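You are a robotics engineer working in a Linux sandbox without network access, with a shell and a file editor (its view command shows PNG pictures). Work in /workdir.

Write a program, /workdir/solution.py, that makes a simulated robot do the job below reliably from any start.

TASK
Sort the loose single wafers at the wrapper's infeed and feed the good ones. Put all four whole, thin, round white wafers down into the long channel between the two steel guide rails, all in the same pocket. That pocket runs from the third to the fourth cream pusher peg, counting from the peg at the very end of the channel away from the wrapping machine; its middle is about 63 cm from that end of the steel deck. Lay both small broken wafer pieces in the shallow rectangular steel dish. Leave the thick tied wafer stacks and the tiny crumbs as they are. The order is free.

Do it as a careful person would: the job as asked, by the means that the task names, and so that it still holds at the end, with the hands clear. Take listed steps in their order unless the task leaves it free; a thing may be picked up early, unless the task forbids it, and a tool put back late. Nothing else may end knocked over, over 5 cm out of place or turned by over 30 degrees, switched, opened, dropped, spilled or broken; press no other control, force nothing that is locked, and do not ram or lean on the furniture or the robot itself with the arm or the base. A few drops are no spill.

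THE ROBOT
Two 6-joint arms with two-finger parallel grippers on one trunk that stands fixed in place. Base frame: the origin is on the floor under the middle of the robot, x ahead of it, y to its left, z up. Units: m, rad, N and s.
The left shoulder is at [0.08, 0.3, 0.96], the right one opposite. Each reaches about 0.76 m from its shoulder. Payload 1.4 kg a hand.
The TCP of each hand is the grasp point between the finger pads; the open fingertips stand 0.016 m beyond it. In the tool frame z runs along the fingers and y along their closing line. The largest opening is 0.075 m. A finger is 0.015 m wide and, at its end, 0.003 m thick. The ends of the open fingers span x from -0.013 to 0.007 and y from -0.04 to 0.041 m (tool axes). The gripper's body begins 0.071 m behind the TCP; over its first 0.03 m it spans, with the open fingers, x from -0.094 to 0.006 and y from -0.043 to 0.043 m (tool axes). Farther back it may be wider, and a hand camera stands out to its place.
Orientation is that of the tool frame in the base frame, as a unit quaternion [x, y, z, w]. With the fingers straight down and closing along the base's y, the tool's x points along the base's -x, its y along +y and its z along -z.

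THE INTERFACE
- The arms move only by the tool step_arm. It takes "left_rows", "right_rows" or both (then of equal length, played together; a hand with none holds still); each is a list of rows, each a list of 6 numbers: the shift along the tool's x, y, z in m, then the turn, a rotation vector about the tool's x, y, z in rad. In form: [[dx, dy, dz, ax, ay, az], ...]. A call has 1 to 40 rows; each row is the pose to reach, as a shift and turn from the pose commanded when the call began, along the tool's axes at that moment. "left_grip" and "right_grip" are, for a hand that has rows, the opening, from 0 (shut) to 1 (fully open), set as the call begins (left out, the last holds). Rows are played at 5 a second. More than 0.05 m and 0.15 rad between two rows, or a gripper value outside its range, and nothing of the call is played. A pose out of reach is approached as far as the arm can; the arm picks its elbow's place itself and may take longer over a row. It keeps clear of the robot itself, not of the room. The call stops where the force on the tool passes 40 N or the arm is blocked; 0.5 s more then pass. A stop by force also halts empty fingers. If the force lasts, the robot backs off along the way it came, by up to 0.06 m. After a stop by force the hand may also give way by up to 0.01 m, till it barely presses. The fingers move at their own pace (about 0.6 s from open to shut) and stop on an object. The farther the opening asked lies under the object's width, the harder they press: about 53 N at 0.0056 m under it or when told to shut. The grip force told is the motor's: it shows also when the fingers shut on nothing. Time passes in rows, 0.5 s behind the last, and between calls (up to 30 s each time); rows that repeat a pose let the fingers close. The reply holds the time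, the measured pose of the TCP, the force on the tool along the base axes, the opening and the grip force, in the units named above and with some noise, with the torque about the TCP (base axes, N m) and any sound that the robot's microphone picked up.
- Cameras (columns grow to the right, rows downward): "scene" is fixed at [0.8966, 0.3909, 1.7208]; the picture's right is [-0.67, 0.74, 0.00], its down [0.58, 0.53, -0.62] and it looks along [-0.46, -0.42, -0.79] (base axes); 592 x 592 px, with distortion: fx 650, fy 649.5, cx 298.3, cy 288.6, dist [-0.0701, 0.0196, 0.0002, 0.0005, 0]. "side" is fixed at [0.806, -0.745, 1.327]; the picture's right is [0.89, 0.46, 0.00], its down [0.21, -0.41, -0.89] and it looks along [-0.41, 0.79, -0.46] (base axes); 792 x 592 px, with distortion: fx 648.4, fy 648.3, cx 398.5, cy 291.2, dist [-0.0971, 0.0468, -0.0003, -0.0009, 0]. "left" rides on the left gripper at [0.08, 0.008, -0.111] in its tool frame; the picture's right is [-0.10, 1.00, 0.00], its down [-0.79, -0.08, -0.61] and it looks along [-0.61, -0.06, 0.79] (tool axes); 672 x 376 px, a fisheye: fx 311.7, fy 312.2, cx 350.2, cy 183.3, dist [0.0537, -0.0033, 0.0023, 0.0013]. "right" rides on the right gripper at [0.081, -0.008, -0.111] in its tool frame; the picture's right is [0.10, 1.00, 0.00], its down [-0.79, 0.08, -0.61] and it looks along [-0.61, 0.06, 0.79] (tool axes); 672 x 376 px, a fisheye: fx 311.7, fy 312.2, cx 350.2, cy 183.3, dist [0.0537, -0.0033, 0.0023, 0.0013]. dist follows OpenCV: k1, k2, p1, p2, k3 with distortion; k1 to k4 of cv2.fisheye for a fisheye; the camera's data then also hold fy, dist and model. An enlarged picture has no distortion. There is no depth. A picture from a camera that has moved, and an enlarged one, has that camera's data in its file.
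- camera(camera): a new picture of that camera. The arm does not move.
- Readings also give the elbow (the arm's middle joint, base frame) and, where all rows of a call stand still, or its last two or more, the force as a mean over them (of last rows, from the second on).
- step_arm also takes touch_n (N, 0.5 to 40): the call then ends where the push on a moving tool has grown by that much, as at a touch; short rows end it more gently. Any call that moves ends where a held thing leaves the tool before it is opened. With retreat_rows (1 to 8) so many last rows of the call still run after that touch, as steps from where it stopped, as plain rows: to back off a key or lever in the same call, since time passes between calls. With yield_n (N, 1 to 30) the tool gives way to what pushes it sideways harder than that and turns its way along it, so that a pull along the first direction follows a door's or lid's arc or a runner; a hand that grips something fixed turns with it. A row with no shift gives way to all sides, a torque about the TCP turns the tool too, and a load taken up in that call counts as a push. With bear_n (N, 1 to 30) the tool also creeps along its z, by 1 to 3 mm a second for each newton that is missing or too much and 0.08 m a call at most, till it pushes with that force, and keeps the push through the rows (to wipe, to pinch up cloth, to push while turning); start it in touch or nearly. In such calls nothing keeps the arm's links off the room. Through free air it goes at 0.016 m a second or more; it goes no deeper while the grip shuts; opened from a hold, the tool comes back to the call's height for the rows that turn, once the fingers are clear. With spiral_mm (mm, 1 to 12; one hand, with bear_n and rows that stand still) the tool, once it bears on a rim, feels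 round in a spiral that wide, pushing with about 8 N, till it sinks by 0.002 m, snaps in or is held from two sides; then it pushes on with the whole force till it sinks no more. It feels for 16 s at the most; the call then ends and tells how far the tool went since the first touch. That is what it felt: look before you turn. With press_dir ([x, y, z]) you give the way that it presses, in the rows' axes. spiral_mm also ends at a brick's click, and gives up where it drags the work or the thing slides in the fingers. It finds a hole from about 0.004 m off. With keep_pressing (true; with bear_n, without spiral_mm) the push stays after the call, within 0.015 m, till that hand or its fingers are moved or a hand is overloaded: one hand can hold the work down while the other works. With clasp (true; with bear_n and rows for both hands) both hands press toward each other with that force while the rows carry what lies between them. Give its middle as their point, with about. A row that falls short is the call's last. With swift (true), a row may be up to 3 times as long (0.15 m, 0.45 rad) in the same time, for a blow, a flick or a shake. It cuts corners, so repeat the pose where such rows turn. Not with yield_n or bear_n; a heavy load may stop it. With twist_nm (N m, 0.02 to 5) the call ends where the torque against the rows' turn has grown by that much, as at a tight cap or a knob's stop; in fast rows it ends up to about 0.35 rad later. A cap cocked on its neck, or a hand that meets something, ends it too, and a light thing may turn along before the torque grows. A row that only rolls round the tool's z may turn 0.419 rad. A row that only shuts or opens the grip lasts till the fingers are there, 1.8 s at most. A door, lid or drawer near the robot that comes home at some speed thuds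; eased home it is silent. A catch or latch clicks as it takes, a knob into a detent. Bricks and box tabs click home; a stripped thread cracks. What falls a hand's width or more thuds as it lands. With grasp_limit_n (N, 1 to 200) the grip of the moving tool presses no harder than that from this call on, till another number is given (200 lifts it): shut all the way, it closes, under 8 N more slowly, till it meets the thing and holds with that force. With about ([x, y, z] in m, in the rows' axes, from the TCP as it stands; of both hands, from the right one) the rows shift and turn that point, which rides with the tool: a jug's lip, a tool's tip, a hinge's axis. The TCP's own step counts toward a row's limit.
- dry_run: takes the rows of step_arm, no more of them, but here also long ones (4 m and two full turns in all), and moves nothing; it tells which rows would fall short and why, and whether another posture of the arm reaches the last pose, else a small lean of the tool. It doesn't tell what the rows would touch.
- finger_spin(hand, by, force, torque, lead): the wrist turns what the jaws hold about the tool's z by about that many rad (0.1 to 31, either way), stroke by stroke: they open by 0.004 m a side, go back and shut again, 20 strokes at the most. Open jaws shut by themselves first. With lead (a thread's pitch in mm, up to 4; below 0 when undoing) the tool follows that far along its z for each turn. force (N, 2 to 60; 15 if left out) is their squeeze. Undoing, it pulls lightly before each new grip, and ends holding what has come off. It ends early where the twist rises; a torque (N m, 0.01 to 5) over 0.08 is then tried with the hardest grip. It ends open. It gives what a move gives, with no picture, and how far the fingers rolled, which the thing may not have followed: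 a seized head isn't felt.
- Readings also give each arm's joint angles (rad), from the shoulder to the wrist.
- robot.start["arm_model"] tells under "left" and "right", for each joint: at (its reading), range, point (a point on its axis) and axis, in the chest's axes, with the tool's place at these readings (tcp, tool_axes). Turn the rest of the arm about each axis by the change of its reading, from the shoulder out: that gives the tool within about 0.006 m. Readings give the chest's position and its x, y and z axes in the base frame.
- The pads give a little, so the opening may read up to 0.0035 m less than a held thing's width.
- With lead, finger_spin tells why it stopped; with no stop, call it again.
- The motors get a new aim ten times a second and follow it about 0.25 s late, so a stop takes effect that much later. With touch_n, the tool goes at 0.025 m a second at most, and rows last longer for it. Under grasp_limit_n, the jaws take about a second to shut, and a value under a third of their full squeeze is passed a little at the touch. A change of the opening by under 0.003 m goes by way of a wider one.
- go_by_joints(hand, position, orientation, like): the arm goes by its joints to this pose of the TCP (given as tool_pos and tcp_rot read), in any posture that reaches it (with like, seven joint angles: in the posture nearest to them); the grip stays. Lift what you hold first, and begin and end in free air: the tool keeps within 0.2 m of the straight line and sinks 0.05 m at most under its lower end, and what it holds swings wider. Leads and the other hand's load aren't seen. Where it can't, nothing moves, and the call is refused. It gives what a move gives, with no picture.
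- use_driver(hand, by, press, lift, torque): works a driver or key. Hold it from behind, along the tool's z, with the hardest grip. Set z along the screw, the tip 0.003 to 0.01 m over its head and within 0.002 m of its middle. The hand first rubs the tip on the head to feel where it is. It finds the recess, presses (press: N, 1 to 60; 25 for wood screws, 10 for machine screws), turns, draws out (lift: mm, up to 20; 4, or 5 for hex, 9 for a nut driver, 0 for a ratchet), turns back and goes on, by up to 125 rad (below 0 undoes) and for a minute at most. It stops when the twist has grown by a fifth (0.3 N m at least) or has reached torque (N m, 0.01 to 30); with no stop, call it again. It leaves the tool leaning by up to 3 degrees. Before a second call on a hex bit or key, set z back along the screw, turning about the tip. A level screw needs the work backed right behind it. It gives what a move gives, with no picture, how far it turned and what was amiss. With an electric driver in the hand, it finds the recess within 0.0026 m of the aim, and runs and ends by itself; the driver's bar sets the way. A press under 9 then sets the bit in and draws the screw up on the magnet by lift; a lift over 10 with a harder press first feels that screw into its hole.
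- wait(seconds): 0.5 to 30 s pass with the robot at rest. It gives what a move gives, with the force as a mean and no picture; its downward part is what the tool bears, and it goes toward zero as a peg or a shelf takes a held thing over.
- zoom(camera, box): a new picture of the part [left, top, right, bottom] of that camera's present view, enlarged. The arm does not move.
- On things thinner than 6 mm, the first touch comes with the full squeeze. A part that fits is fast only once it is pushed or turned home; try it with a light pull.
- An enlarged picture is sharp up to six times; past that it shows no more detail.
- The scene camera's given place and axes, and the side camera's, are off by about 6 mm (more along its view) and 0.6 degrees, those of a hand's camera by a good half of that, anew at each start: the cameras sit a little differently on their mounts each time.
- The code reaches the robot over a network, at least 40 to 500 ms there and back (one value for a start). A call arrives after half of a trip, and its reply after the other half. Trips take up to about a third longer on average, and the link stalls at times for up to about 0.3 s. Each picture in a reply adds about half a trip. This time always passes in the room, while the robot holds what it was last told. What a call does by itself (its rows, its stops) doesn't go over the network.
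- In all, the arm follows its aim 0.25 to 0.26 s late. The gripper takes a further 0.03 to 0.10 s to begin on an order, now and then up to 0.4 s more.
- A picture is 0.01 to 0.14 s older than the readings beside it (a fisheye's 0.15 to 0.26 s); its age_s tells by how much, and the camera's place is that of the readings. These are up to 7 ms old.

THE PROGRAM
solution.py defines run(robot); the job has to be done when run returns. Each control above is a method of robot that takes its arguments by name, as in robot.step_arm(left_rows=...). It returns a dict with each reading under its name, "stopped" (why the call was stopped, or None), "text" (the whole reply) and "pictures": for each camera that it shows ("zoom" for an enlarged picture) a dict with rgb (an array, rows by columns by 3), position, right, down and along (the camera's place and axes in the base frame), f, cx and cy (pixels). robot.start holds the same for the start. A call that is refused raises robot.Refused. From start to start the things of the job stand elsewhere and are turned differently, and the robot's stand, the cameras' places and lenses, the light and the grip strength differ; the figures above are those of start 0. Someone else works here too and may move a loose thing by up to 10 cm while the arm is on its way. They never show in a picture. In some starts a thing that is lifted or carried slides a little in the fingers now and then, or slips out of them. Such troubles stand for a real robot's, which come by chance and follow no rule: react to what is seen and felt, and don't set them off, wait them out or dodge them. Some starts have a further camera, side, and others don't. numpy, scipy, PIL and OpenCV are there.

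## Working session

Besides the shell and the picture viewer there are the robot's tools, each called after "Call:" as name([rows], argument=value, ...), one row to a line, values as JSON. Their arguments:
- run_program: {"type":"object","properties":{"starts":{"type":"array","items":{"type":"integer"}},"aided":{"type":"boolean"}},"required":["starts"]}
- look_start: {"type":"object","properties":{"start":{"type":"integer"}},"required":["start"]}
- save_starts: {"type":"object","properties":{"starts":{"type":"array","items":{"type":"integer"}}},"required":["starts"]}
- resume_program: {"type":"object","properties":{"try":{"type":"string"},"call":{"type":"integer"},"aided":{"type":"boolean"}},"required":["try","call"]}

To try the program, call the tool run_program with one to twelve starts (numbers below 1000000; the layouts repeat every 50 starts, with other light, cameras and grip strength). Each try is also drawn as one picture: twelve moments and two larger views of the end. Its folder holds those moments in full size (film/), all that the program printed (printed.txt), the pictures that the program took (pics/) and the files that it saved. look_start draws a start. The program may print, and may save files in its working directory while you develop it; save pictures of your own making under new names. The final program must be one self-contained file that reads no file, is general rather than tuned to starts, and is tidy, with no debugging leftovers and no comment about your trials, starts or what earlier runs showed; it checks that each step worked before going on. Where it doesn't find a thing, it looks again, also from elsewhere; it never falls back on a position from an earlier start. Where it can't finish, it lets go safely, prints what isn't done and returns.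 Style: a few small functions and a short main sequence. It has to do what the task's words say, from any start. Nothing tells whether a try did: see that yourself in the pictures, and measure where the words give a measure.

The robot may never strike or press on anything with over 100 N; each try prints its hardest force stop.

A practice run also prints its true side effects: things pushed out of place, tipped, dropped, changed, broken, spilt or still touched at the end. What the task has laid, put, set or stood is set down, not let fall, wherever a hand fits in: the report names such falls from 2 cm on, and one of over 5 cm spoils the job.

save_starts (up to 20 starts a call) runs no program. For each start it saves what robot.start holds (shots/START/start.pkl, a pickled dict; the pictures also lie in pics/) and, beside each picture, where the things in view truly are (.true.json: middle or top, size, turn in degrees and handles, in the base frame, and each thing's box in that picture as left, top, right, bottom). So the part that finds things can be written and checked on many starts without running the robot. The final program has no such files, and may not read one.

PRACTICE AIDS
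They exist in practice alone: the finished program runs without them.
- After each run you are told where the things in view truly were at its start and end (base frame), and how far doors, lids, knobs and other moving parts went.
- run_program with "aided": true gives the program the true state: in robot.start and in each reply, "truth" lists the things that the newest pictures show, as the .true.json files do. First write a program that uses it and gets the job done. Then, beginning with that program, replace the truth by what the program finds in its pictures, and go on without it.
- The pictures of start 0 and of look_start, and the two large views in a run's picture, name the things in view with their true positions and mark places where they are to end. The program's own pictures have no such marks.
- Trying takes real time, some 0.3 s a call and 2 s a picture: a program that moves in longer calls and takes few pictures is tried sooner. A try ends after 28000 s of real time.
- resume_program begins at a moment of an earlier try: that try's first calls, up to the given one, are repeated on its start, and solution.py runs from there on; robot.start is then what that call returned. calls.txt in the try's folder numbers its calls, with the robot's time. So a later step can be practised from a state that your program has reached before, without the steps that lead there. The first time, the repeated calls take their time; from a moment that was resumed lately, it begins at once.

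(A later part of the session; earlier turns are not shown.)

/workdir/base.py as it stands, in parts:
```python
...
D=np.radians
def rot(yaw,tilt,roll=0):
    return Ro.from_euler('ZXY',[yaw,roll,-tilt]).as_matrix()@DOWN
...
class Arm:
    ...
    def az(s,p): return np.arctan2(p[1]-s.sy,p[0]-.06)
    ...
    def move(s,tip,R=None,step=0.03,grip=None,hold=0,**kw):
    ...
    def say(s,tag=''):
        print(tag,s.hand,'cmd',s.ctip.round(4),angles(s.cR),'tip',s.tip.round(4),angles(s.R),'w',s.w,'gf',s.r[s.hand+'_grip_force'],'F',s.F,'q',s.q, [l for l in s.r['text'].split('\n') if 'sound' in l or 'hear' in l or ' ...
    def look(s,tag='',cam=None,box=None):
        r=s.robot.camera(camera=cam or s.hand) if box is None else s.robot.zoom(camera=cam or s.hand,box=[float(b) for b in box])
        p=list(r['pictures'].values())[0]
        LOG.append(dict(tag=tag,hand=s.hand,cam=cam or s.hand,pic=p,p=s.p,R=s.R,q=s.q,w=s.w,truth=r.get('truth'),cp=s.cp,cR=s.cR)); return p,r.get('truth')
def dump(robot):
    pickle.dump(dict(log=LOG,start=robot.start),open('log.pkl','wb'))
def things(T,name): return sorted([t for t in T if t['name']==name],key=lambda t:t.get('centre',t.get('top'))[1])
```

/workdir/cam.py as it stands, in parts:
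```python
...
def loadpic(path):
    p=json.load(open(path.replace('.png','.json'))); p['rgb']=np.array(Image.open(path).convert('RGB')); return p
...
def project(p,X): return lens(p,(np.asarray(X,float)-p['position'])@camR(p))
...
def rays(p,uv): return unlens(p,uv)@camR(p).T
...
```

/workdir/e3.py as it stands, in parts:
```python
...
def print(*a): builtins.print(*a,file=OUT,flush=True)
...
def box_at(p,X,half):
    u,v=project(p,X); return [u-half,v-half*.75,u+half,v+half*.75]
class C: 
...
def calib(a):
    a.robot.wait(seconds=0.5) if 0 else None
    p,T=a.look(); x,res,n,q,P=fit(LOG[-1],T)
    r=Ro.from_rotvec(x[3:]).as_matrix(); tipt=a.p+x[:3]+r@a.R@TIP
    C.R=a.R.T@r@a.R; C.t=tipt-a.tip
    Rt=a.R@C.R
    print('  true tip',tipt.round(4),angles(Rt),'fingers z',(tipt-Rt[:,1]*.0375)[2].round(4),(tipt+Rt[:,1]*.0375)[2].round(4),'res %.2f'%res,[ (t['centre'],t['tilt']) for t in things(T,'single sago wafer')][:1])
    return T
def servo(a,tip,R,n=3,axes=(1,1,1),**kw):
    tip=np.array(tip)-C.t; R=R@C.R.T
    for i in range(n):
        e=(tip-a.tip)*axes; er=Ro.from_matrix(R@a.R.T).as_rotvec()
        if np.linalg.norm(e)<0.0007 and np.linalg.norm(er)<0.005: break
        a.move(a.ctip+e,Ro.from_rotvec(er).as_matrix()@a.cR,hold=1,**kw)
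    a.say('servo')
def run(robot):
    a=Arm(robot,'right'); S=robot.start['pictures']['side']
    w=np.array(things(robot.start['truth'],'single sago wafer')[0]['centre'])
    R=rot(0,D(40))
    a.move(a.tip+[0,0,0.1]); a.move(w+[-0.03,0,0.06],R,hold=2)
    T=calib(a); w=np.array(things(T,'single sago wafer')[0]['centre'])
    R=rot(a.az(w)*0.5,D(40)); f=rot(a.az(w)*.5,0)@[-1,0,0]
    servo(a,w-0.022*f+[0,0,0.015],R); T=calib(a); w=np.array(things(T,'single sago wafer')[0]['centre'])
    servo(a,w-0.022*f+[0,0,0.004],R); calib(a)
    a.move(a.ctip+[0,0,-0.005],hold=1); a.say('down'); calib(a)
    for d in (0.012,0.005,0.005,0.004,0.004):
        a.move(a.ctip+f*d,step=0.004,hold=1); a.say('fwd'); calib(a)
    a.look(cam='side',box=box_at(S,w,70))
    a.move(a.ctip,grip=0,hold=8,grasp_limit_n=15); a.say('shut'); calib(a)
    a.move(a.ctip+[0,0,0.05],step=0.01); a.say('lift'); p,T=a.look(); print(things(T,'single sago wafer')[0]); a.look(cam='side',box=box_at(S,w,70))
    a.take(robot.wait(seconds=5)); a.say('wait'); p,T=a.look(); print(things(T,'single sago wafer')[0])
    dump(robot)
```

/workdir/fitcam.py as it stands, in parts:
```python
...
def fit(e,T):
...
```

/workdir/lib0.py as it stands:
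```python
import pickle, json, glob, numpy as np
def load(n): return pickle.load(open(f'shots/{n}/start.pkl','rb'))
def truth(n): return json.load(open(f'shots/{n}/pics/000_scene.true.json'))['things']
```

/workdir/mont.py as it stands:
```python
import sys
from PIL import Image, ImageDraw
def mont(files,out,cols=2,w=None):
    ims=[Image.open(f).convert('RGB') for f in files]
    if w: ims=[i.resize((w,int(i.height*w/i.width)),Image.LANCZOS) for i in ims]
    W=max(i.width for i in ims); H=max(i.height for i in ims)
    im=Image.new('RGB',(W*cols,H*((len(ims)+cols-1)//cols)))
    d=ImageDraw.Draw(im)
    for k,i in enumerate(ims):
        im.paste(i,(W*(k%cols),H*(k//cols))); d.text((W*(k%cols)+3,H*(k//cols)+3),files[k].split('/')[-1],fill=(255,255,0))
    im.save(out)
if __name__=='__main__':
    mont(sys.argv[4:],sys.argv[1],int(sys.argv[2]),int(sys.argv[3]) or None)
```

```bash
cd /workdir; d=$(ls -d runs/*_start* | tail -1); cut -c1-190 $d/out.txt | tail -17;  python3 mont.py my/m.png 3 500 $(ls $d/pics/*.png | grep -v 000_ | tail -6)
```

```text
  true tip [ 0.5344 -0.3101  0.8817] [-0.8 40.1  0.2] fingers z 0.8816 0.8818 res 0.31 [([0.557, -0.31, 0.882], 0)]
fwd right cmd [ 0.5429 -0.3101  0.8721] [-1.4 40.4  2.2] tip [ 0.5383 -0.3095  0.8781] [-1.7 40.4  2.1] w 0.0751 gf 0.0 F [-6.3, 1.2, 2.3] q [-0.04   0.394  0.     1.801  0.241  1.536  0.016
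  true tip [ 0.5408 -0.3108  0.8818] [-0.9 39.4  0. ] fingers z 0.8817 0.8818 res 0.49 [([0.557, -0.31, 0.882], 0)]
fwd right cmd [ 0.5479 -0.3101  0.8721] [-1.4 40.4  2.2] tip [ 0.5419 -0.3102  0.878 ] [-1.8 40.1  2.1] w 0.0751 gf 0.1 F [-6.2, -0.3, 2.0] q [-0.04   0.41   0.     1.777  0.253  1.538  0.01
  true tip [ 0.5449 -0.3113  0.8817] [-1.  39.4  0. ] fingers z 0.8816 0.8817 res 0.47 [([0.557, -0.31, 0.882], 0)]
fwd right cmd [ 0.5529 -0.3102  0.8721] [-1.4 40.4  2.2] tip [ 0.5463 -0.3104  0.8778] [-1.9 40.1  1.9] w 0.0751 gf 0.1 F [-6.6, 0.4, 1.5] q [-0.04   0.428  0.     1.752  0.264  1.539  0.016
  true tip [ 0.5495 -0.3121  0.8814] [-1.  39.2 -0.2] fingers z 0.8815 0.8813 res 0.48 [([0.558, -0.312, 0.882], 0)]
fwd right cmd [ 0.5569 -0.3102  0.8721] [-1.4 40.4  2.2] tip [ 0.551  -0.3106  0.8781] [-1.8 40.   2. ] w 0.0751 gf 0.1 F [-6.4, 0.6, 2.5] q [-0.04   0.445  0.     1.724  0.276  1.538  0.016
  true tip [ 0.5536 -0.3116  0.8815] [-1.2 39.  -0.2] fingers z 0.8816 0.8814 res 0.44 [([0.558, -0.312, 0.882], 0)]
fwd right cmd [ 0.5609 -0.3103  0.8721] [-1.4 40.4  2.2] tip [ 0.5558 -0.311   0.8781] [-1.8 40.2  2. ] w 0.0751 gf 0.1 F [-5.1, 0.7, 1.8] q [-0.04   0.459  0.     1.707  0.274  1.539  0.016
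  true tip [ 0.559  -0.3121  0.8813] [-1.  39.3 -0.1] fingers z 0.8814 0.8812 res 0.49 [([0.558, -0.312, 0.882], 0)]
shut right cmd [ 0.5609 -0.3103  0.8721] [-1.4 40.4  2.2] tip [ 0.5596 -0.3106  0.8785] [-1.5 40.6  2.2] w 0.0727 gf 14.1 F [-5.1, 1.0, 1.2] q [-0.042  0.468  0.     1.696  0.269  1.534  0.0
  true tip [ 0.5633 -0.3114  0.8817] [-0.5 39.7 -0. ] fingers z 0.8817 0.8817 res 0.52 [([0.561, -0.312, 0.883], 0)]
lift right cmd [ 0.5609 -0.3103  0.9221] [-1.4 40.4  2.2] tip [ 0.559  -0.3104  0.9107] [-1.7 39.2  2.2] w 0.0727 gf 13.5 F [-1.0, 0.4, -2.4] q [-0.04   0.449  0.     1.578  0.431  1.532  0.
{'name': 'single sago wafer', 'centre': [0.56, -0.312, 0.914], 'size': [0.074, 0.074, 0.004], 'yaw': 130.0, 'tilt': 1, 'foot_top_z': [0.911, 0.918]}
wait right cmd [ 0.5609 -0.3103  0.9221] [-1.4 40.4  2.2] tip [ 0.5593 -0.3104  0.9115] [-1.7 39.4  2.2] w 0.0727 gf 14.3 F [0.4, 0.3, -2.0] q [-0.042  0.447  0.     1.576  0.431  1.532  0.0
{'name': 'single sago wafer', 'centre': [0.561, -0.312, 0.915], 'size': [0.074, 0.074, 0.004], 'yaw': 130.0, 'tilt': 1, 'foot_top_z': [0.912, 0.918]}
```

View /workdir/my/m.png

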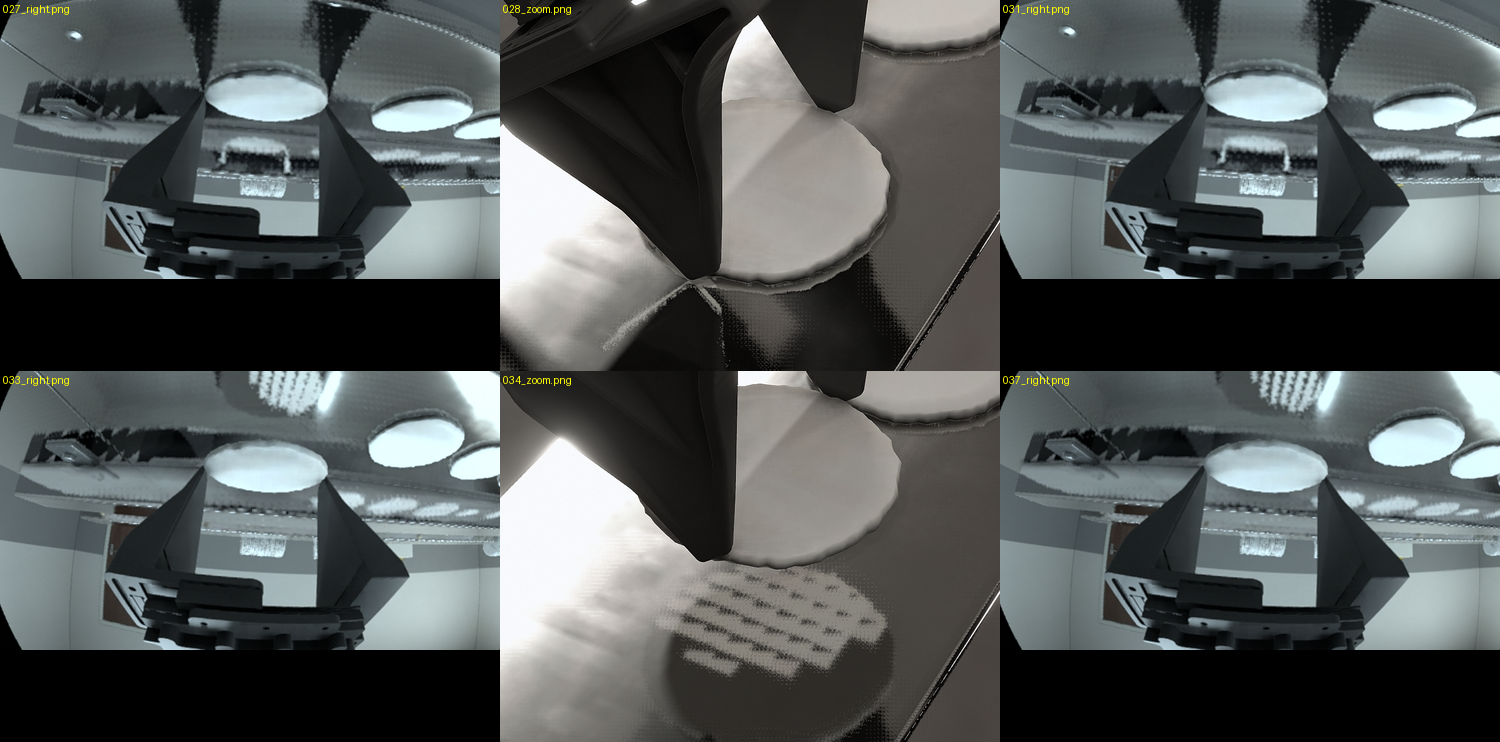

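```bash
cd /workdir; python3 - <<'E'
from cam import *
from lib0 import *
from scipy.spatial.transform import Rotation as Ro
a=loadpic('runs/004_start0/pics/005_zoom.png'); b=loadpic('runs/004_start0/pics/008_zoom.png')
s=load(0); R=Ro.from_quat(s['right_tcp_rot']).as_matrix(); p=np.array(s['right_tool_pos'])
def tri(ua,ub):
    A=0;B=0
    for c,u in ((a,ua),(b,ub)):
        d=rays(c,np.array(u,float)); M=np.eye(3)-np.outer(d,d); A=A+M; B=B+M@c['position']
    X=np.linalg.solve(A,B); return (R.T@(X-p)).round(4), project(a,X).round(),project(b,X).round()
print('cube',tri((173,212),(451,216)))
print('stalk root',tri((352,243),(328,312)))
print('left finger tip',tri((0,0),(0,0)) if 0 else '')
for X in ([0.0805,-0.0075,-0.111],[0.009,0.0375,0.016],[0.009,-0.0375,0.016],[-0.044,0,-0.12]):
    print(X,project(a,p+R@X).round(),project(b,p+R@X).round())
print(a['f'],np.linalg.norm(p-a['position']))
E
cat >> e3.py <<'E'
E
python3 - <<'E'
s=open('/workdir/e3.py').read()
i=s.index("def run(robot):")
s=s[:i]+'''
def pick(a,w,tilt):
    R=rot(a.az(w)*0.5,D(tilt)); f=rot(a.az(w)*.5,0)@[-1,0,0]
    a.move(w-0.03*f+[0,0,0.06],R,hold=2,grip=1)
    T=calib(a); w=min([np.array(t['centre']) for t in things(T,'single sago wafer')],key=lambda c:np.linalg.norm(c-w))
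    servo(a,w-0.022*f+[0,0,0.015],R); T=calib(a); w=min([np.array(t['centre']) for t in things(T,'single sago wafer')],key=lambda c:np.linalg.norm(c-w))
    servo(a,w-0.022*f+[0,0,0.004],R)
    a.move(a.ctip+[0,0,-0.004],hold=1); a.say('down'); calib(a)
    for i in range(4):
        d=(w-a.tip-C.t)@f
        if d<0.002: break
        a.move(a.ctip+f*d,step=0.004,hold=1); a.say('fwd')
    calib(a)
    a.move(a.ctip,grip=0,hold=6,grasp_limit_n=15); a.say('shut')
def run(robot):
    a=Arm(robot,'right'); S=robot.start['pictures']['side']
    w=np.array(things(robot.start['truth'],'single sago wafer')[0]['centre'])
    a.move(a.tip+[0,0,0.1])
    pick(a,w,30)
    a.move(a.ctip+[0,0,0.09],step=0.01); a.say('lift')
    pk=np.array([0.75,-0.115,0.88])
    R=rot(D(5),D(62))@C.R.T
    a.move(pk+[-0.17,0,0.085],rot(D(5),D(50))@C.R.T,step=0.02)
    a.move(pk+[0,0,0.085]-C.t,R,step=0.02,hold=1); a.say('over')
    def tell():
        p,T=a.look(cam='side',box=box_at(S,pk+[-0.06,0,0.04],120)); print([t for t in things(T,'single sago wafer') if t['centre'][0]>0.7])
    tell(); a.look()
    for z in (0.05,0.035,0.02,0.005,-0.01):
        a.move(pk+[0,0,z]-C.t,R,step=0.005,hold=1); a.say('down'); tell()
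    a.look(); a.look(cam='scene')
    a.move(a.ctip,grip=1,hold=4); a.say('open'); tell()
    a.move(a.ctip+[-0.03,0,0.08],step=0.01); a.say('up'); tell()
    dump(robot)
'''
open('/workdir/e4.py','w').write(s)
E
(cat base.py cam.py; sed -n '2,/^if __name__/p' fitcam.py | head -n -1; cat e4.py) > solution.py
```

```text
cube (array([ 0.0828, -0.0104, -0.1262]), array([172., 211.]), array([451., 217.]))
stalk root (array([-0.0104,  0.0013, -0.1283]), array([349., 240.]), array([327., 315.]))
left finger tip 
[0.0805, -0.0075, -0.111] [185. 239.] [454. 246.]
[0.009, 0.0375, 0.016] [393. 453.] [435. 539.]
[0.009, -0.0375, 0.016] [294. 538.] [339. 471.]
[-0.044, 0, -0.12] [411. 276.] [274. 362.]
1498.2 0.7473138363498967
```

Call:
run_program(starts=[0], aided=true)

```text
start 0: the program ran to its end; ended at 47 s after 37 calls; force stops 0; side effects: wafer is still touched; picture: runs/010_start0/film.png
truly, at the start (base frame, m): broken wafer middle [0.553, 0.063, 0.882], turned 90.0 degrees; wafer dish top [0.555, 0.299, 0.883], turned 90.0 degrees; broken wafer middle [0.567, 0.147, 0.882], turned -131.0 degrees; single sago wafer middle [0.555, -0.021, 0.882], turned 90.0 degrees; tail feed pocket top [0.75, -0.073, 0.88], turned 90.0 degrees; single sago wafer middle [0.555, -0.111, 0.882], turned 90.0 degrees; single sago wafer middle [0.555, -0.201, 0.882], turned 90.0 degrees; single sago wafer middle [0.557, -0.31, 0.882], turned 130.0 degrees; steel wafer dish middle [0.555, 0.299, 0.892], turned 90.0 degrees; medium tied wafer stack middle [0.55, 0.6, 0.917], turned 90.0 degrees; fanned tied wafer stack middle [0.75, 0.304, 0.916], turned 90.0 degrees; chain pusher middle [0.75, 0.25, 0.882], slid to -0.0 (shut -0.104, open 0.004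); chain carrier middle [0.746, -0.277, 0.794], slid to 0.0 (shut -0.363, open 1.749); chain pusher middle [0.75, -0.395, 0.882], slid to -0.0 (shut -0.104, open 0.004); chain carrier middle [0.746, 0.25, 0.794], slid to 0.0 (shut -0.89, open 1.223); chain carrier middle [0.745, 0.368, 0.794], slid to 0.0 (shut -1.008, open 1.104)
truly, at the end (base frame, m): broken wafer middle [0.553, 0.063, 0.882], turned 90.0 degrees; wafer dish top [0.555, 0.299, 0.883], turned 90.0 degrees; broken wafer middle [0.567, 0.147, 0.882], turned -131.0 degrees; single sago wafer middle [0.555, -0.021, 0.882], turned 90.0 degrees; tail feed pocket top [0.75, -0.073, 0.88], turned 90.0 degrees; single sago wafer middle [0.551, -0.113, 0.882], turned 90.0 degrees; single sago wafer middle [0.555, -0.201, 0.882], turned 90.0 degrees; single sago wafer middle [0.722, -0.119, 0.94], turned 110.0 degrees; chain pusher middle [0.75, -0.18, 0.882], slid to -0.0 (shut -0.104, open 0.004); steel wafer dish middle [0.555, 0.299, 0.892], turned 90.0 degrees; chain carrier middle [0.746, -0.062, 0.794], slid to 0.0 (shut -0.578, open 1.534); chain carrier middle [0.746, -0.18, 0.794], slid to 0.0 (shut -0.46, open 1.653); chain pusher middle [0.75, 0.035, 0.882], slid to -0.0 (shut -0.104, open 0.004); chain pusher middle [0.75, -0.062, 0.782], slid to -0.0 (shut -0.004, open 0.104); wafer crumb middle [0.652, 0.062, 0.926], turned 95.0 degrees; chain carrier middle [0.746, 0.035, 0.794], slid to 0.0 (shut -0.675, open 1.438)
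truly, parts that move: chain pusher slides from -104 (shut) to 4 (open) mm: -0 at the start, -0 to -0 on the way, -0 at the end; chain carrier slides from -363 (shut) to 1749 (open) mm: 0 at the start, 0 to 0 on the way, 0 at the end; chain carrier slides from -890 (shut) to 1223 (open) mm: 0 at the start, 0 to 0 on the way, 0 at the end; chain carrier slides from -1008 (shut) to 1104 (open) mm: 0 at the start, 0 to 0 on the way, 0 at the end; chain carrier slides from -244 (shut) to 1868 (open) mm: 0 at the start, 0 to 0 on the way, 0 at the end; chain pusher slides from -4 (shut) to 104 (open) mm: -0 at the start, -0 to -0 on the way, -0 at the end; chain carrier slides from -460 (shut) to 1653 (open) mm: 0 at the start, 0 to 0 on the way, 0 at the end; chain carrier slides from -148 (shut) to 1965 (open) mm: 0 at the start, 0 to 0 on the way, 0 at the end
```

```bash
cd /workdir; d=$(ls -d runs/*_start* | tail -1); cut -c1-290 $d/out.txt | tail -24;  python3 mont.py my/m.png 3 560 $(ls $d/pics/*.png | grep -v 000_ | tail -11)
```

```text
servo right cmd [ 0.5317 -0.3102  0.8772] [-2.2 30.4  2. ] tip [ 0.5315 -0.3087  0.8825] [-1.8 30.8  2.2] w 0.0751 gf 0.0 F [-0.4, 1.0, 0.7] q [-0.04   0.489  0.     1.571  0.543  1.536  0.014] []
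down right cmd [ 0.5317 -0.3102  0.8732] [-2.2 30.4  2. ] tip [ 0.5323 -0.309   0.8799] [-1.9 31.1  2.2] w 0.0751 gf 0.1 F [-0.8, 0.5, 1.2] q [-0.04   0.492  0.     1.58   0.529  1.534  0.014] []
  true tip [ 0.5361 -0.31    0.8829] [-0.8 30.2  0.2] fingers z 0.8828 0.883 res 0.42 [([0.557, -0.31, 0.882], 0)]
fwd right cmd [ 0.5526 -0.3104  0.8732] [-2.2 30.4  2. ] tip [ 0.5473 -0.3099  0.8793] [-2.3 30.2  2. ] w 0.0751 gf 0.0 F [-6.0, 0.4, 0.6] q [-0.038  0.562  0.     1.47   0.583  1.539  0.019] []
fwd right cmd [ 0.5585 -0.3105  0.8732] [-2.2 30.4  2. ] tip [ 0.5533 -0.3103  0.8789] [-2.3 30.3  2. ] w 0.0751 gf 0.0 F [-6.9, -0.4, 0.7] q [-0.04   0.585  0.     1.435  0.592  1.541  0.019] []
  true tip [ 0.557  -0.3116  0.8812] [-1.4 29.4 -0. ] fingers z 0.8812 0.8812 res 0.49 [([0.558, -0.311, 0.882], 0)]
shut right cmd [ 0.5585 -0.3105  0.8732] [-2.2 30.4  2. ] tip [ 0.5558 -0.3104  0.8791] [-2.3 30.6  1.9] w 0.0729 gf 14.0 F [-5.4, -0.1, -0.2] q [-0.038  0.588  0.     1.431  0.586  1.543  0.019] []
lift right cmd [ 0.5585 -0.3105  0.9632] [-2.2 30.4  2. ] tip [ 0.5571 -0.3096  0.9613] [-2.3 30.2  1.9] w 0.0729 gf 14.6 F [-11.2, -0.5, -5.1] q [-0.037  0.586  0.     1.103  0.923  1.545  0.019] []
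over right cmd [ 0.7463 -0.1137  0.9627] [ 5.3 62.9  2.2] tip [ 0.7449 -0.113   0.9656] [ 5.  63.5  2.6] w 0.0729 gf 14.9 F [-3.9, -0.2, -0.3] q [0.295 1.208 0.    0.295 0.538 1.735 0.133] []
[{'name': 'single sago wafer', 'centre': [0.744, -0.113, 0.968], 'size': [0.074, 0.074, 0.004], 'yaw': 130.0, 'tilt': 33, 'foot_top_z': [0.938, 0.999]}]
down right cmd [ 0.7463 -0.1137  0.9277] [ 5.3 62.9  2.2] tip [ 0.7449 -0.113   0.9128] [ 4.9 61.6  2.3] w 0.0729 gf 14.1 F [8.9, 2.6, 1.2] q [0.295 1.15  0.    0.595 0.328 1.735 0.134] []
[{'name': 'single sago wafer', 'centre': [0.745, -0.113, 0.914], 'size': [0.074, 0.074, 0.004], 'yaw': 131.0, 'tilt': 31, 'foot_top_z': [0.886, 0.943]}]
down right cmd [ 0.7463 -0.1137  0.9127] [ 5.3 62.9  2.2] tip [ 0.7466 -0.1132  0.9072] [ 5.  62.6  2.5] w 0.0729 gf 14.3 F [8.8, 2.6, -0.2] q [0.293 1.134 0.    0.663 0.258 1.735 0.134] []
[{'name': 'single sago wafer', 'centre': [0.747, -0.113, 0.909], 'size': [0.074, 0.074, 0.004], 'yaw': 130.0, 'tilt': 32, 'foot_top_z': [0.88, 0.939]}]
down right cmd [ 0.7463 -0.1137  0.8977] [ 5.3 62.9  2.2] tip [ 0.7489 -0.1118  0.9065] [ 5.  63.7  2.7] w 0.0729 gf 14.2 F [9.6, 3.5, 4.0] q [0.295 1.127 0.    0.696 0.211 1.735 0.134] []
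[{'name': 'single sago wafer', 'centre': [0.75, -0.113, 0.909], 'size': [0.074, 0.074, 0.004], 'yaw': 130.0, 'tilt': 33, 'foot_top_z': [0.879, 0.94]}]
down right cmd [ 0.7463 -0.1137  0.8827] [ 5.3 62.9  2.2] tip [ 0.7495 -0.1119  0.9088] [ 5.2 64.9  2.8] w 0.0729 gf 14.8 F [8.5, 3.1, 7.7] q [0.293 1.105 0.    0.745 0.166 1.733 0.133] []
[{'name': 'single sago wafer', 'centre': [0.75, -0.112, 0.912], 'size': [0.074, 0.074, 0.004], 'yaw': 130.0, 'tilt': 34, 'foot_top_z': [0.881, 0.944]}]
down right cmd [ 0.7463 -0.1137  0.8677] [ 5.3 62.9  2.2] tip [ 0.7527 -0.1107  0.9122] [ 5.5 66.3  3. ] w 0.0729 gf 15.2 F [8.1, 1.6, 9.6] q [0.295 1.1   0.    0.766 0.122 1.731 0.127] []
[{'name': 'single sago wafer', 'centre': [0.753, -0.111, 0.917], 'size': [0.074, 0.074, 0.004], 'yaw': 129.0, 'tilt': 36, 'foot_top_z': [0.885, 0.95]}]
open right cmd [ 0.7463 -0.1137  0.8677] [ 5.3 62.9  2.2] tip [ 0.7532 -0.1107  0.9128] [ 5.6 66.6  3.1] w 0.0729 gf 14.4 F [7.0, 1.8, 10.9] q [0.293 1.1   0.    0.768 0.119 1.731 0.127] []
[{'name': 'single sago wafer', 'centre': [0.753, -0.111, 0.918], 'size': [0.074, 0.074, 0.004], 'yaw': 129.0, 'tilt': 36, 'foot_top_z': [0.885, 0.95]}]
up right cmd [ 0.7163 -0.1137  0.9477] [ 5.3 62.9  2.2] tip [ 0.7201 -0.1152  0.9382] [ 5.3 63.   2.3] w 0.0728 gf 13.6 F [7.6, 1.3, -1.2] q [0.304 0.935 0.    0.923 0.19  1.742 0.133] []
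[{'name': 'single sago wafer', 'centre': [0.722, -0.119, 0.94], 'size': [0.074, 0.074, 0.004], 'yaw': 110.0, 'tilt': 74, 'foot_top_z': [0.89, 0.991]}]
```

View /workdir/my/m.png

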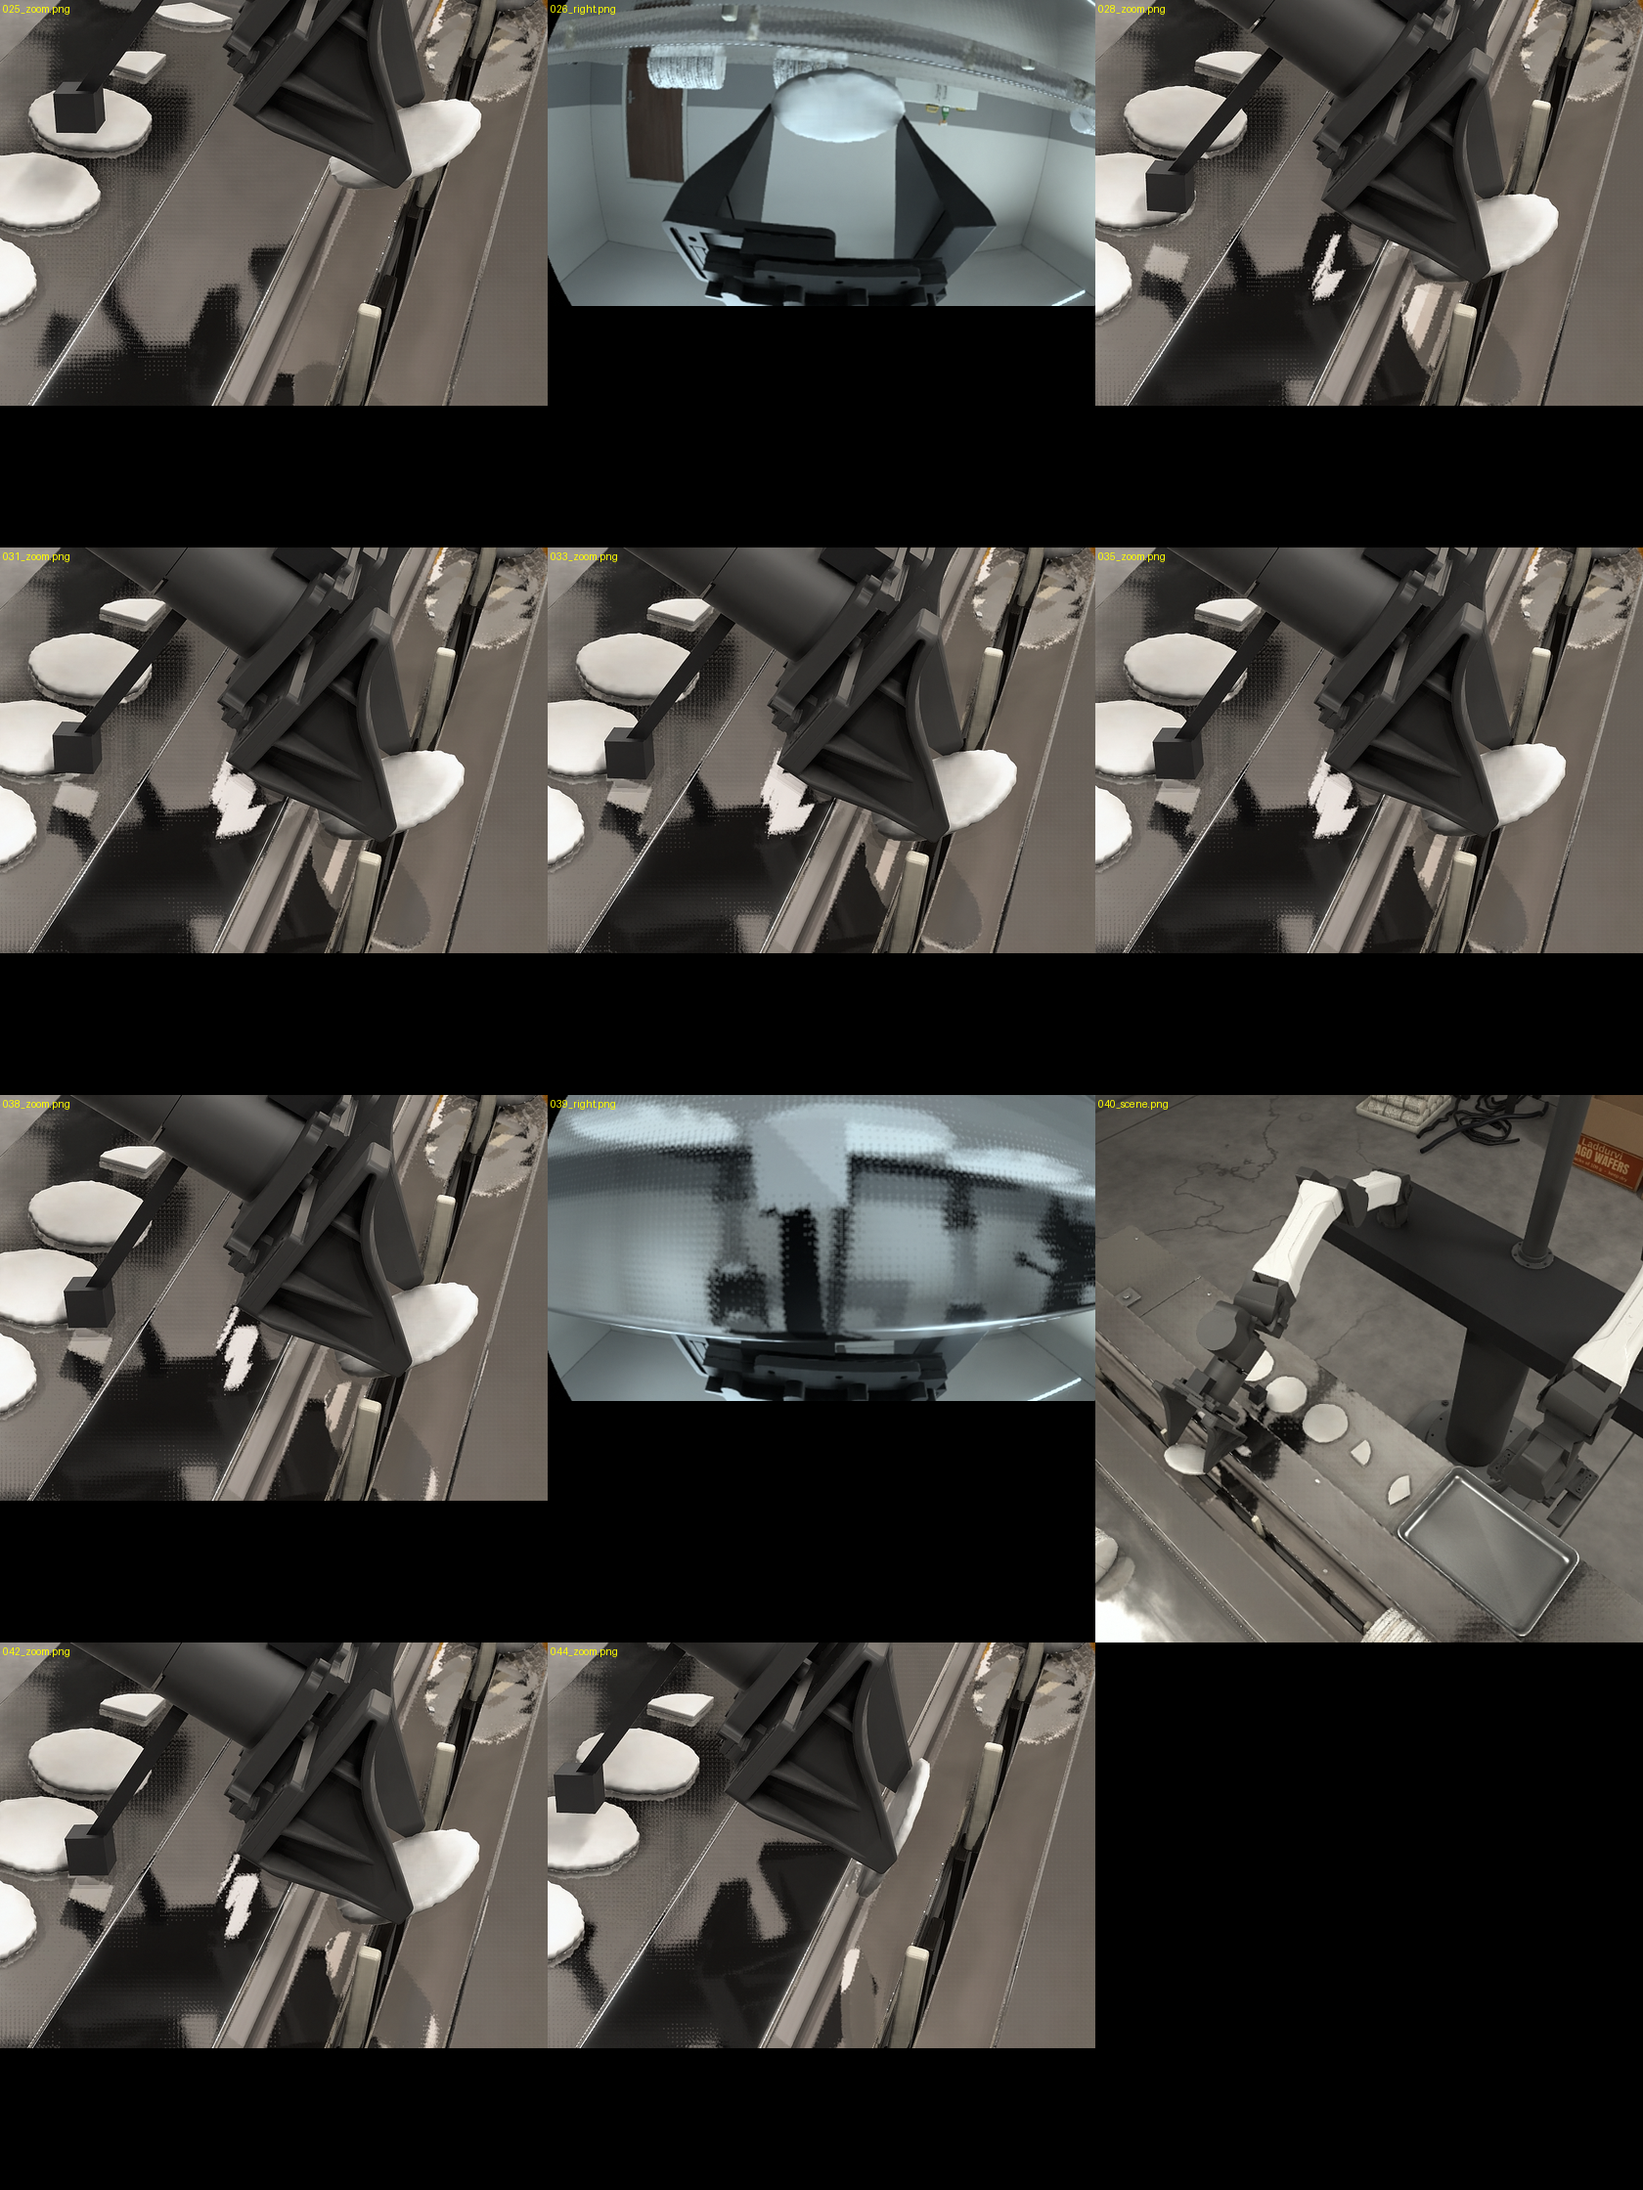

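```bash
cd /workdir; tail -22 runs/010_start0/calls.txt; cat > e5.py <<'E'
def run(robot):
    Z=[[0]*6]
    def show(r,t): print(t,r['stopped'],r['right_gripper_width'],r['right_grip_force'],r['clock'],[k for k in r if not k.startswith(('left_','right_','chest'))][3:])
    show(robot.step_arm(right_rows=Z*5,right_grip=1.0),'open')
    show(robot.step_arm(right_rows=Z*1,right_grip=1.0),'open1')
    show(robot.step_arm(right_rows=Z*5,right_grip=0.99),'open.99')
    show(robot.step_arm(right_rows=Z*5,right_grip=1.0,grasp_limit_n=200),'open200')
    r=robot.camera(camera='side'); print([t for t in r['truth'] if 'single' in t['name']])
E
cp e5.py solution.py
```

```text
16 20.3 s step_arm
17 22.9 s step_arm
18 25.7 s step_arm
19 28.5 s step_arm
20 28.8 s zoom
21 29.2 s camera
22 31.7 s step_arm
23 32.0 s zoom
24 33.9 s step_arm
25 34.2 s zoom
26 36.2 s step_arm
27 36.4 s zoom
28 38.3 s step_arm
29 38.6 s zoom
30 40.5 s step_arm
31 40.8 s zoom
32 41.2 s camera
33 41.6 s camera
34 43.5 s step_arm
35 43.8 s zoom
36 46.5 s step_arm
37 46.8 s zoom
```

Call:
resume_program(try="010_start0", call=25, aided=true)

```text
start 0: the program ran to its end; ended at 41 s after 5 calls; force stops 0; side effects: wafer is still touched; picture: runs/011_start0/film.png
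truly, at the start (base frame, m): broken wafer middle [0.553, 0.063, 0.882], turned 90.0 degrees; wafer dish top [0.555, 0.299, 0.883], turned 90.0 degrees; broken wafer middle [0.567, 0.147, 0.882], turned -131.0 degrees; single sago wafer middle [0.555, -0.021, 0.882], turned 90.0 degrees; tail feed pocket top [0.75, -0.073, 0.88], turned 90.0 degrees; single sago wafer middle [0.555, -0.111, 0.882], turned 90.0 degrees; single sago wafer middle [0.555, -0.201, 0.882], turned 90.0 degrees; single sago wafer middle [0.557, -0.31, 0.882], turned 130.0 degrees; steel wafer dish middle [0.555, 0.299, 0.892], turned 90.0 degrees; medium tied wafer stack middle [0.55, 0.6, 0.917], turned 90.0 degrees; fanned tied wafer stack middle [0.75, 0.304, 0.916], turned 90.0 degrees; chain pusher middle [0.75, 0.25, 0.882], slid to -0.0 (shut -0.104, open 0.004); chain carrier middle [0.746, -0.277, 0.794], slid to 0.0 (shut -0.363, open 1.749); chain pusher middle [0.75, -0.395, 0.882], slid to -0.0 (shut -0.104, open 0.004); chain carrier middle [0.746, 0.25, 0.794], slid to 0.0 (shut -0.89, open 1.223); chain carrier middle [0.745, 0.368, 0.794], slid to 0.0 (shut -1.008, open 1.104)
truly, at the end (base frame, m): broken wafer middle [0.553, 0.063, 0.882], turned 90.0 degrees; wafer dish top [0.555, 0.299, 0.883], turned 90.0 degrees; broken wafer middle [0.567, 0.147, 0.882], turned -131.0 degrees; single sago wafer middle [0.555, -0.021, 0.882], turned 90.0 degrees; tail feed pocket top [0.75, -0.073, 0.88], turned 90.0 degrees; single sago wafer middle [0.555, -0.111, 0.882], turned 90.0 degrees; single sago wafer middle [0.555, -0.201, 0.882], turned 90.0 degrees; single sago wafer middle [0.748, -0.112, 0.908], turned 131.0 degrees; chain pusher middle [0.75, -0.18, 0.882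], slid to -0.0 (shut -0.104, open 0.004); chain carrier middle [0.746, -0.062, 0.794], slid to 0.0 (shut -0.578, open 1.534); chain carrier middle [0.746, -0.18, 0.794], slid to 0.0 (shut -0.46, open 1.653); chain pusher middle [0.75, -0.062, 0.782], slid to -0.0 (shut -0.004, open 0.104); chain pusher middle [0.75, 0.035, 0.882], slid to -0.0 (shut -0.104, open 0.004); steel wafer dish middle [0.555, 0.299, 0.892], turned 90.0 degrees; chain carrier middle [0.746, 0.035, 0.794], slid to 0.0 (shut -0.675, open 1.438); chain carrier middle [0.746, -0.277, 0.794], slid to 0.0 (shut -0.363, open 1.749)
truly, parts that move: chain pusher slides from -104 (shut) to 4 (open) mm: -0 at the start, -0 to -0 on the way, -0 at the end; chain carrier slides from -363 (shut) to 1749 (open) mm: 0 at the start, 0 to 0 on the way, 0 at the end; chain carrier slides from -890 (shut) to 1223 (open) mm: 0 at the start, 0 to 0 on the way, 0 at the end; chain carrier slides from -1008 (shut) to 1104 (open) mm: 0 at the start, 0 to 0 on the way, 0 at the end; chain carrier slides from -244 (shut) to 1868 (open) mm: 0 at the start, 0 to 0 on the way, 0 at the end; chain pusher slides from -4 (shut) to 104 (open) mm: -0 at the start, -0 to -0 on the way, -0 at the end; chain carrier slides from -460 (shut) to 1653 (open) mm: 0 at the start, 0 to 0 on the way, 0 at the end; chain carrier slides from -148 (shut) to 1965 (open) mm: 0 at the start, 0 to 0 on the way, 0 at the end
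open None 0.073 14.2 36.1 ["right joints allow a turn about the tool's z of", 'truth', 'pictures']
open1 None 0.073 13.3 37.1 ["right joints allow a turn about the tool's z of", 'truth', 'pictures']
open.99 None 0.073 13.6 38.9 ["right joints allow a turn about the tool's z of", 'truth', 'pictures']
open200 None 0.073 13.7 40.6 ["right joints allow a turn about the tool's z of", 'truth', 'pictures']
[{'name': 'single sago wafer', 'centre': [0.555, -0.021, 0.882], 'size': [0.074, 0.074, 0.004], 'yaw': 90.0, 'tilt': 0, 'foot_top_z': [0.88, 0.884]}, {'name': 'single sago wafer', 'centre': [0.555, -0.111, 0.882], 'size': [0.074, 0.074, 0.004], 'yaw': 90.0, 'tilt': 0, 'foot_top_z': [0.88, 0.884]}, {'name': 'single sago wafer', 'centre': [0.555, -0.201, 0.882], 'size': [0.074, 0.074, 0.004], 'yaw': 90.0, 'tilt': 0, 'foot_top_z': [0.88, 0.884]}, {'name': 'single sago wafer', 'centre': [0.748, -0.112, 0.908], 'size': [0.074, 0.074, 0.004], 'yaw': 131.0, 'tilt': 32, 'foot_top_z': [0.879, 0.937]}]
```

```bash
cd /workdir; cat > solution.py <<'E'
def run(robot):
    Z=[[0]*6]
    def show(r,t): print(t,r['stopped'],r['right_gripper_width'],r['right_grip_force'],r['clock'],[k for k in r if not k.startswith(('left_','right','chest'))][3:-2])
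    for lim in (20,25,30,40,200):
        show(robot.step_arm(right_rows=Z*3,right_grip=0.0,grasp_limit_n=lim),'shut %d'%lim)
        r=robot.step_arm(right_rows=Z*3,right_grip=1.0); show(r,'open')
        if r['right_gripper_width']>0.0742: break
    r=robot.camera(camera='side'); print([t for t in r['truth'] if 'single' in t['name']][-1])
    robot.step_arm(right_rows=[[0,0,-0.01*i,0,0,0] for i in range(1,4)]+[[-0.02*i,0,-0.03-0.01*i,0,0,0] for i in range(1,4)])
    r=robot.camera(camera='side'); print([t for t in r['truth'] if 'single' in t['name']][-1])
E
```

```text
(no output)
```

Call:
resume_program(try="010_start0", call=25, aided=true)

```text
start 0: the program ran to its end; ended at 40 s after 5 calls; force stops 0; side effects: single sago wafer was let fall 2 cm into its place; picture: runs/012_start0/film.png
truly, at the start (base frame, m): broken wafer middle [0.553, 0.063, 0.882], turned 90.0 degrees; wafer dish top [0.555, 0.299, 0.883], turned 90.0 degrees; broken wafer middle [0.567, 0.147, 0.882], turned -131.0 degrees; single sago wafer middle [0.555, -0.021, 0.882], turned 90.0 degrees; tail feed pocket top [0.75, -0.073, 0.88], turned 90.0 degrees; single sago wafer middle [0.555, -0.111, 0.882], turned 90.0 degrees; single sago wafer middle [0.555, -0.201, 0.882], turned 90.0 degrees; single sago wafer middle [0.557, -0.31, 0.882], turned 130.0 degrees; steel wafer dish middle [0.555, 0.299, 0.892], turned 90.0 degrees; medium tied wafer stack middle [0.55, 0.6, 0.917], turned 90.0 degrees; fanned tied wafer stack middle [0.75, 0.304, 0.916], turned 90.0 degrees; chain pusher middle [0.75, 0.25, 0.882], slid to -0.0 (shut -0.104, open 0.004); chain carrier middle [0.746, -0.277, 0.794], slid to 0.0 (shut -0.363, open 1.749); chain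 pusher middle [0.75, -0.395, 0.882], slid to -0.0 (shut -0.104, open 0.004); chain carrier middle [0.746, 0.25, 0.794], slid to 0.0 (shut -0.89, open 1.223); chain carrier middle [0.745, 0.368, 0.794], slid to 0.0 (shut -1.008, open 1.104)
truly, at the end (base frame, m): broken wafer middle [0.553, 0.063, 0.882], turned 90.0 degrees; wafer dish top [0.555, 0.299, 0.883], turned 90.0 degrees; broken wafer middle [0.567, 0.147, 0.882], turned -131.0 degrees; single sago wafer middle [0.555, -0.021, 0.882], turned 90.0 degrees; tail feed pocket top [0.75, -0.073, 0.88], turned 90.0 degrees; single sago wafer middle [0.555, -0.111, 0.882], turned 90.0 degrees; single sago wafer middle [0.555, -0.201, 0.882], turned 90.0 degrees; single sago wafer middle [0.752, -0.112, 0.882], turned 136.0 degrees; chain pusher middle [0.75, -0.18, 0.882], slid to -0.0 (shut -0.104, open 0.004); steel wafer dish middle [0.555, 0.299, 0.892], turned 90.0 degrees; chain pusher middle [0.75, 0.035, 0.882], slid to -0.0 (shut -0.104, open 0.004); chain carrier middle [0.746, -0.18, 0.794], slid to 0.0 (shut -0.46, open 1.653); chain carrier middle [0.746, -0.062, 0.794], slid to 0.0 (shut -0.578, open 1.534); chain pusher middle [0.75, -0.062, 0.782], slid to -0.0 (shut -0.004, open 0.104); long tied wafer stack middle [0.95, -0.12, 0.917], turned 102.0 degrees; chain carrier middle [0.746, -0.277, 0.794], slid to 0.0 (shut -0.363, open 1.749)
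truly, parts that move: chain pusher slides from -104 (shut) to 4 (open) mm: -0 at the start, -0 to -0 on the way, -0 at the end; chain carrier slides from -363 (shut) to 1749 (open) mm: 0 at the start, 0 to 0 on the way, 0 at the end; chain carrier slides from -890 (shut) to 1223 (open) mm: 0 at the start, 0 to 0 on the way, 0 at the end; chain carrier slides from -1008 (shut) to 1104 (open) mm: 0 at the start, 0 to 0 on the way, 0 at the end; chain carrier slides from -578 (shut) to 1534 (open) mm: 0 at the start, 0 to 0 on the way, 0 at the end; chain carrier slides from -460 (shut) to 1653 (open) mm: 0 at the start, 0 to 0 on the way, 0 at the end; chain pusher slides from -4 (shut) to 104 (open) mm: -0 at the start, -0 to -0 on the way, -0 at the end; chain carrier slides from -675 (shut) to 1438 (open) mm: 0 at the start, 0 to 0 on the way, 0 at the end
shut 20 None 0.0729 16.6 34.9 []
open None 0.0751 0.1 36.7 []
{'name': 'single sago wafer', 'centre': [0.752, -0.112, 0.882], 'size': [0.074, 0.074, 0.004], 'yaw': 136.0, 'tilt': 0, 'foot_top_z': [0.88, 0.884]}
{'name': 'single sago wafer', 'centre': [0.752, -0.112, 0.882], 'size': [0.074, 0.074, 0.004], 'yaw': 136.0, 'tilt': 0, 'foot_top_z': [0.88, 0.884]}
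```

```bash
cd /workdir
cat > t4.py <<'E'
from fitcam import *
ims=[]
for d,ks in (('runs/006_start1',(0,1)),('runs/006_start8',(2,7)),('runs/006_start5',(2,6))):
    L=pickle.load(open(d+'/log.pkl','rb'))
    for k in ks:
        e=L['log'][k]; x,res,n,q,P=fit(e,e['truth']); pk=[t['top'] for t in L['start']['truth'] if t['name']=='tail feed pocket'][0]
        # cylinder unwrap about y: rows = elevation angle, cols = along y
        ang=np.radians(np.arange(-5,-100,-0.2)); ph=np.radians(np.arange(60,-60,-0.2))
        A,Ph=np.meshgrid(ang,ph,indexing='ij'); Dd=np.stack([np.cos(A)*np.cos(Ph),np.sin(Ph),np.sin(A)*np.cos(Ph)],-1)
        uv=project(q,q['position']+Dd).astype(np.float32); im=cv2.remap(q['rgb'],uv[...,0],uv[...,1],cv2.INTER_CUBIC)
        for X,Z in ((-.275,.88),(-.111,.88),(-.111,.925),(-.042,.925),(.044,.925),(.104,.925)):
            a=np.arctan2(Z-q['position'][2],pk[0]+X-q['position'][0]); v=int(round((np.degrees(a)+5)/-0.2))
            for u in (0,290,585): cv2.line(im,(u,v),(u+15,v),(255,0,0))
        ims.append(im)
Image.fromarray(np.vstack([np.hstack(ims[i:i+3]) for i in (0,3)])).save('my/m.png')
E
python3 t4.py
```

```text
(no output)
```

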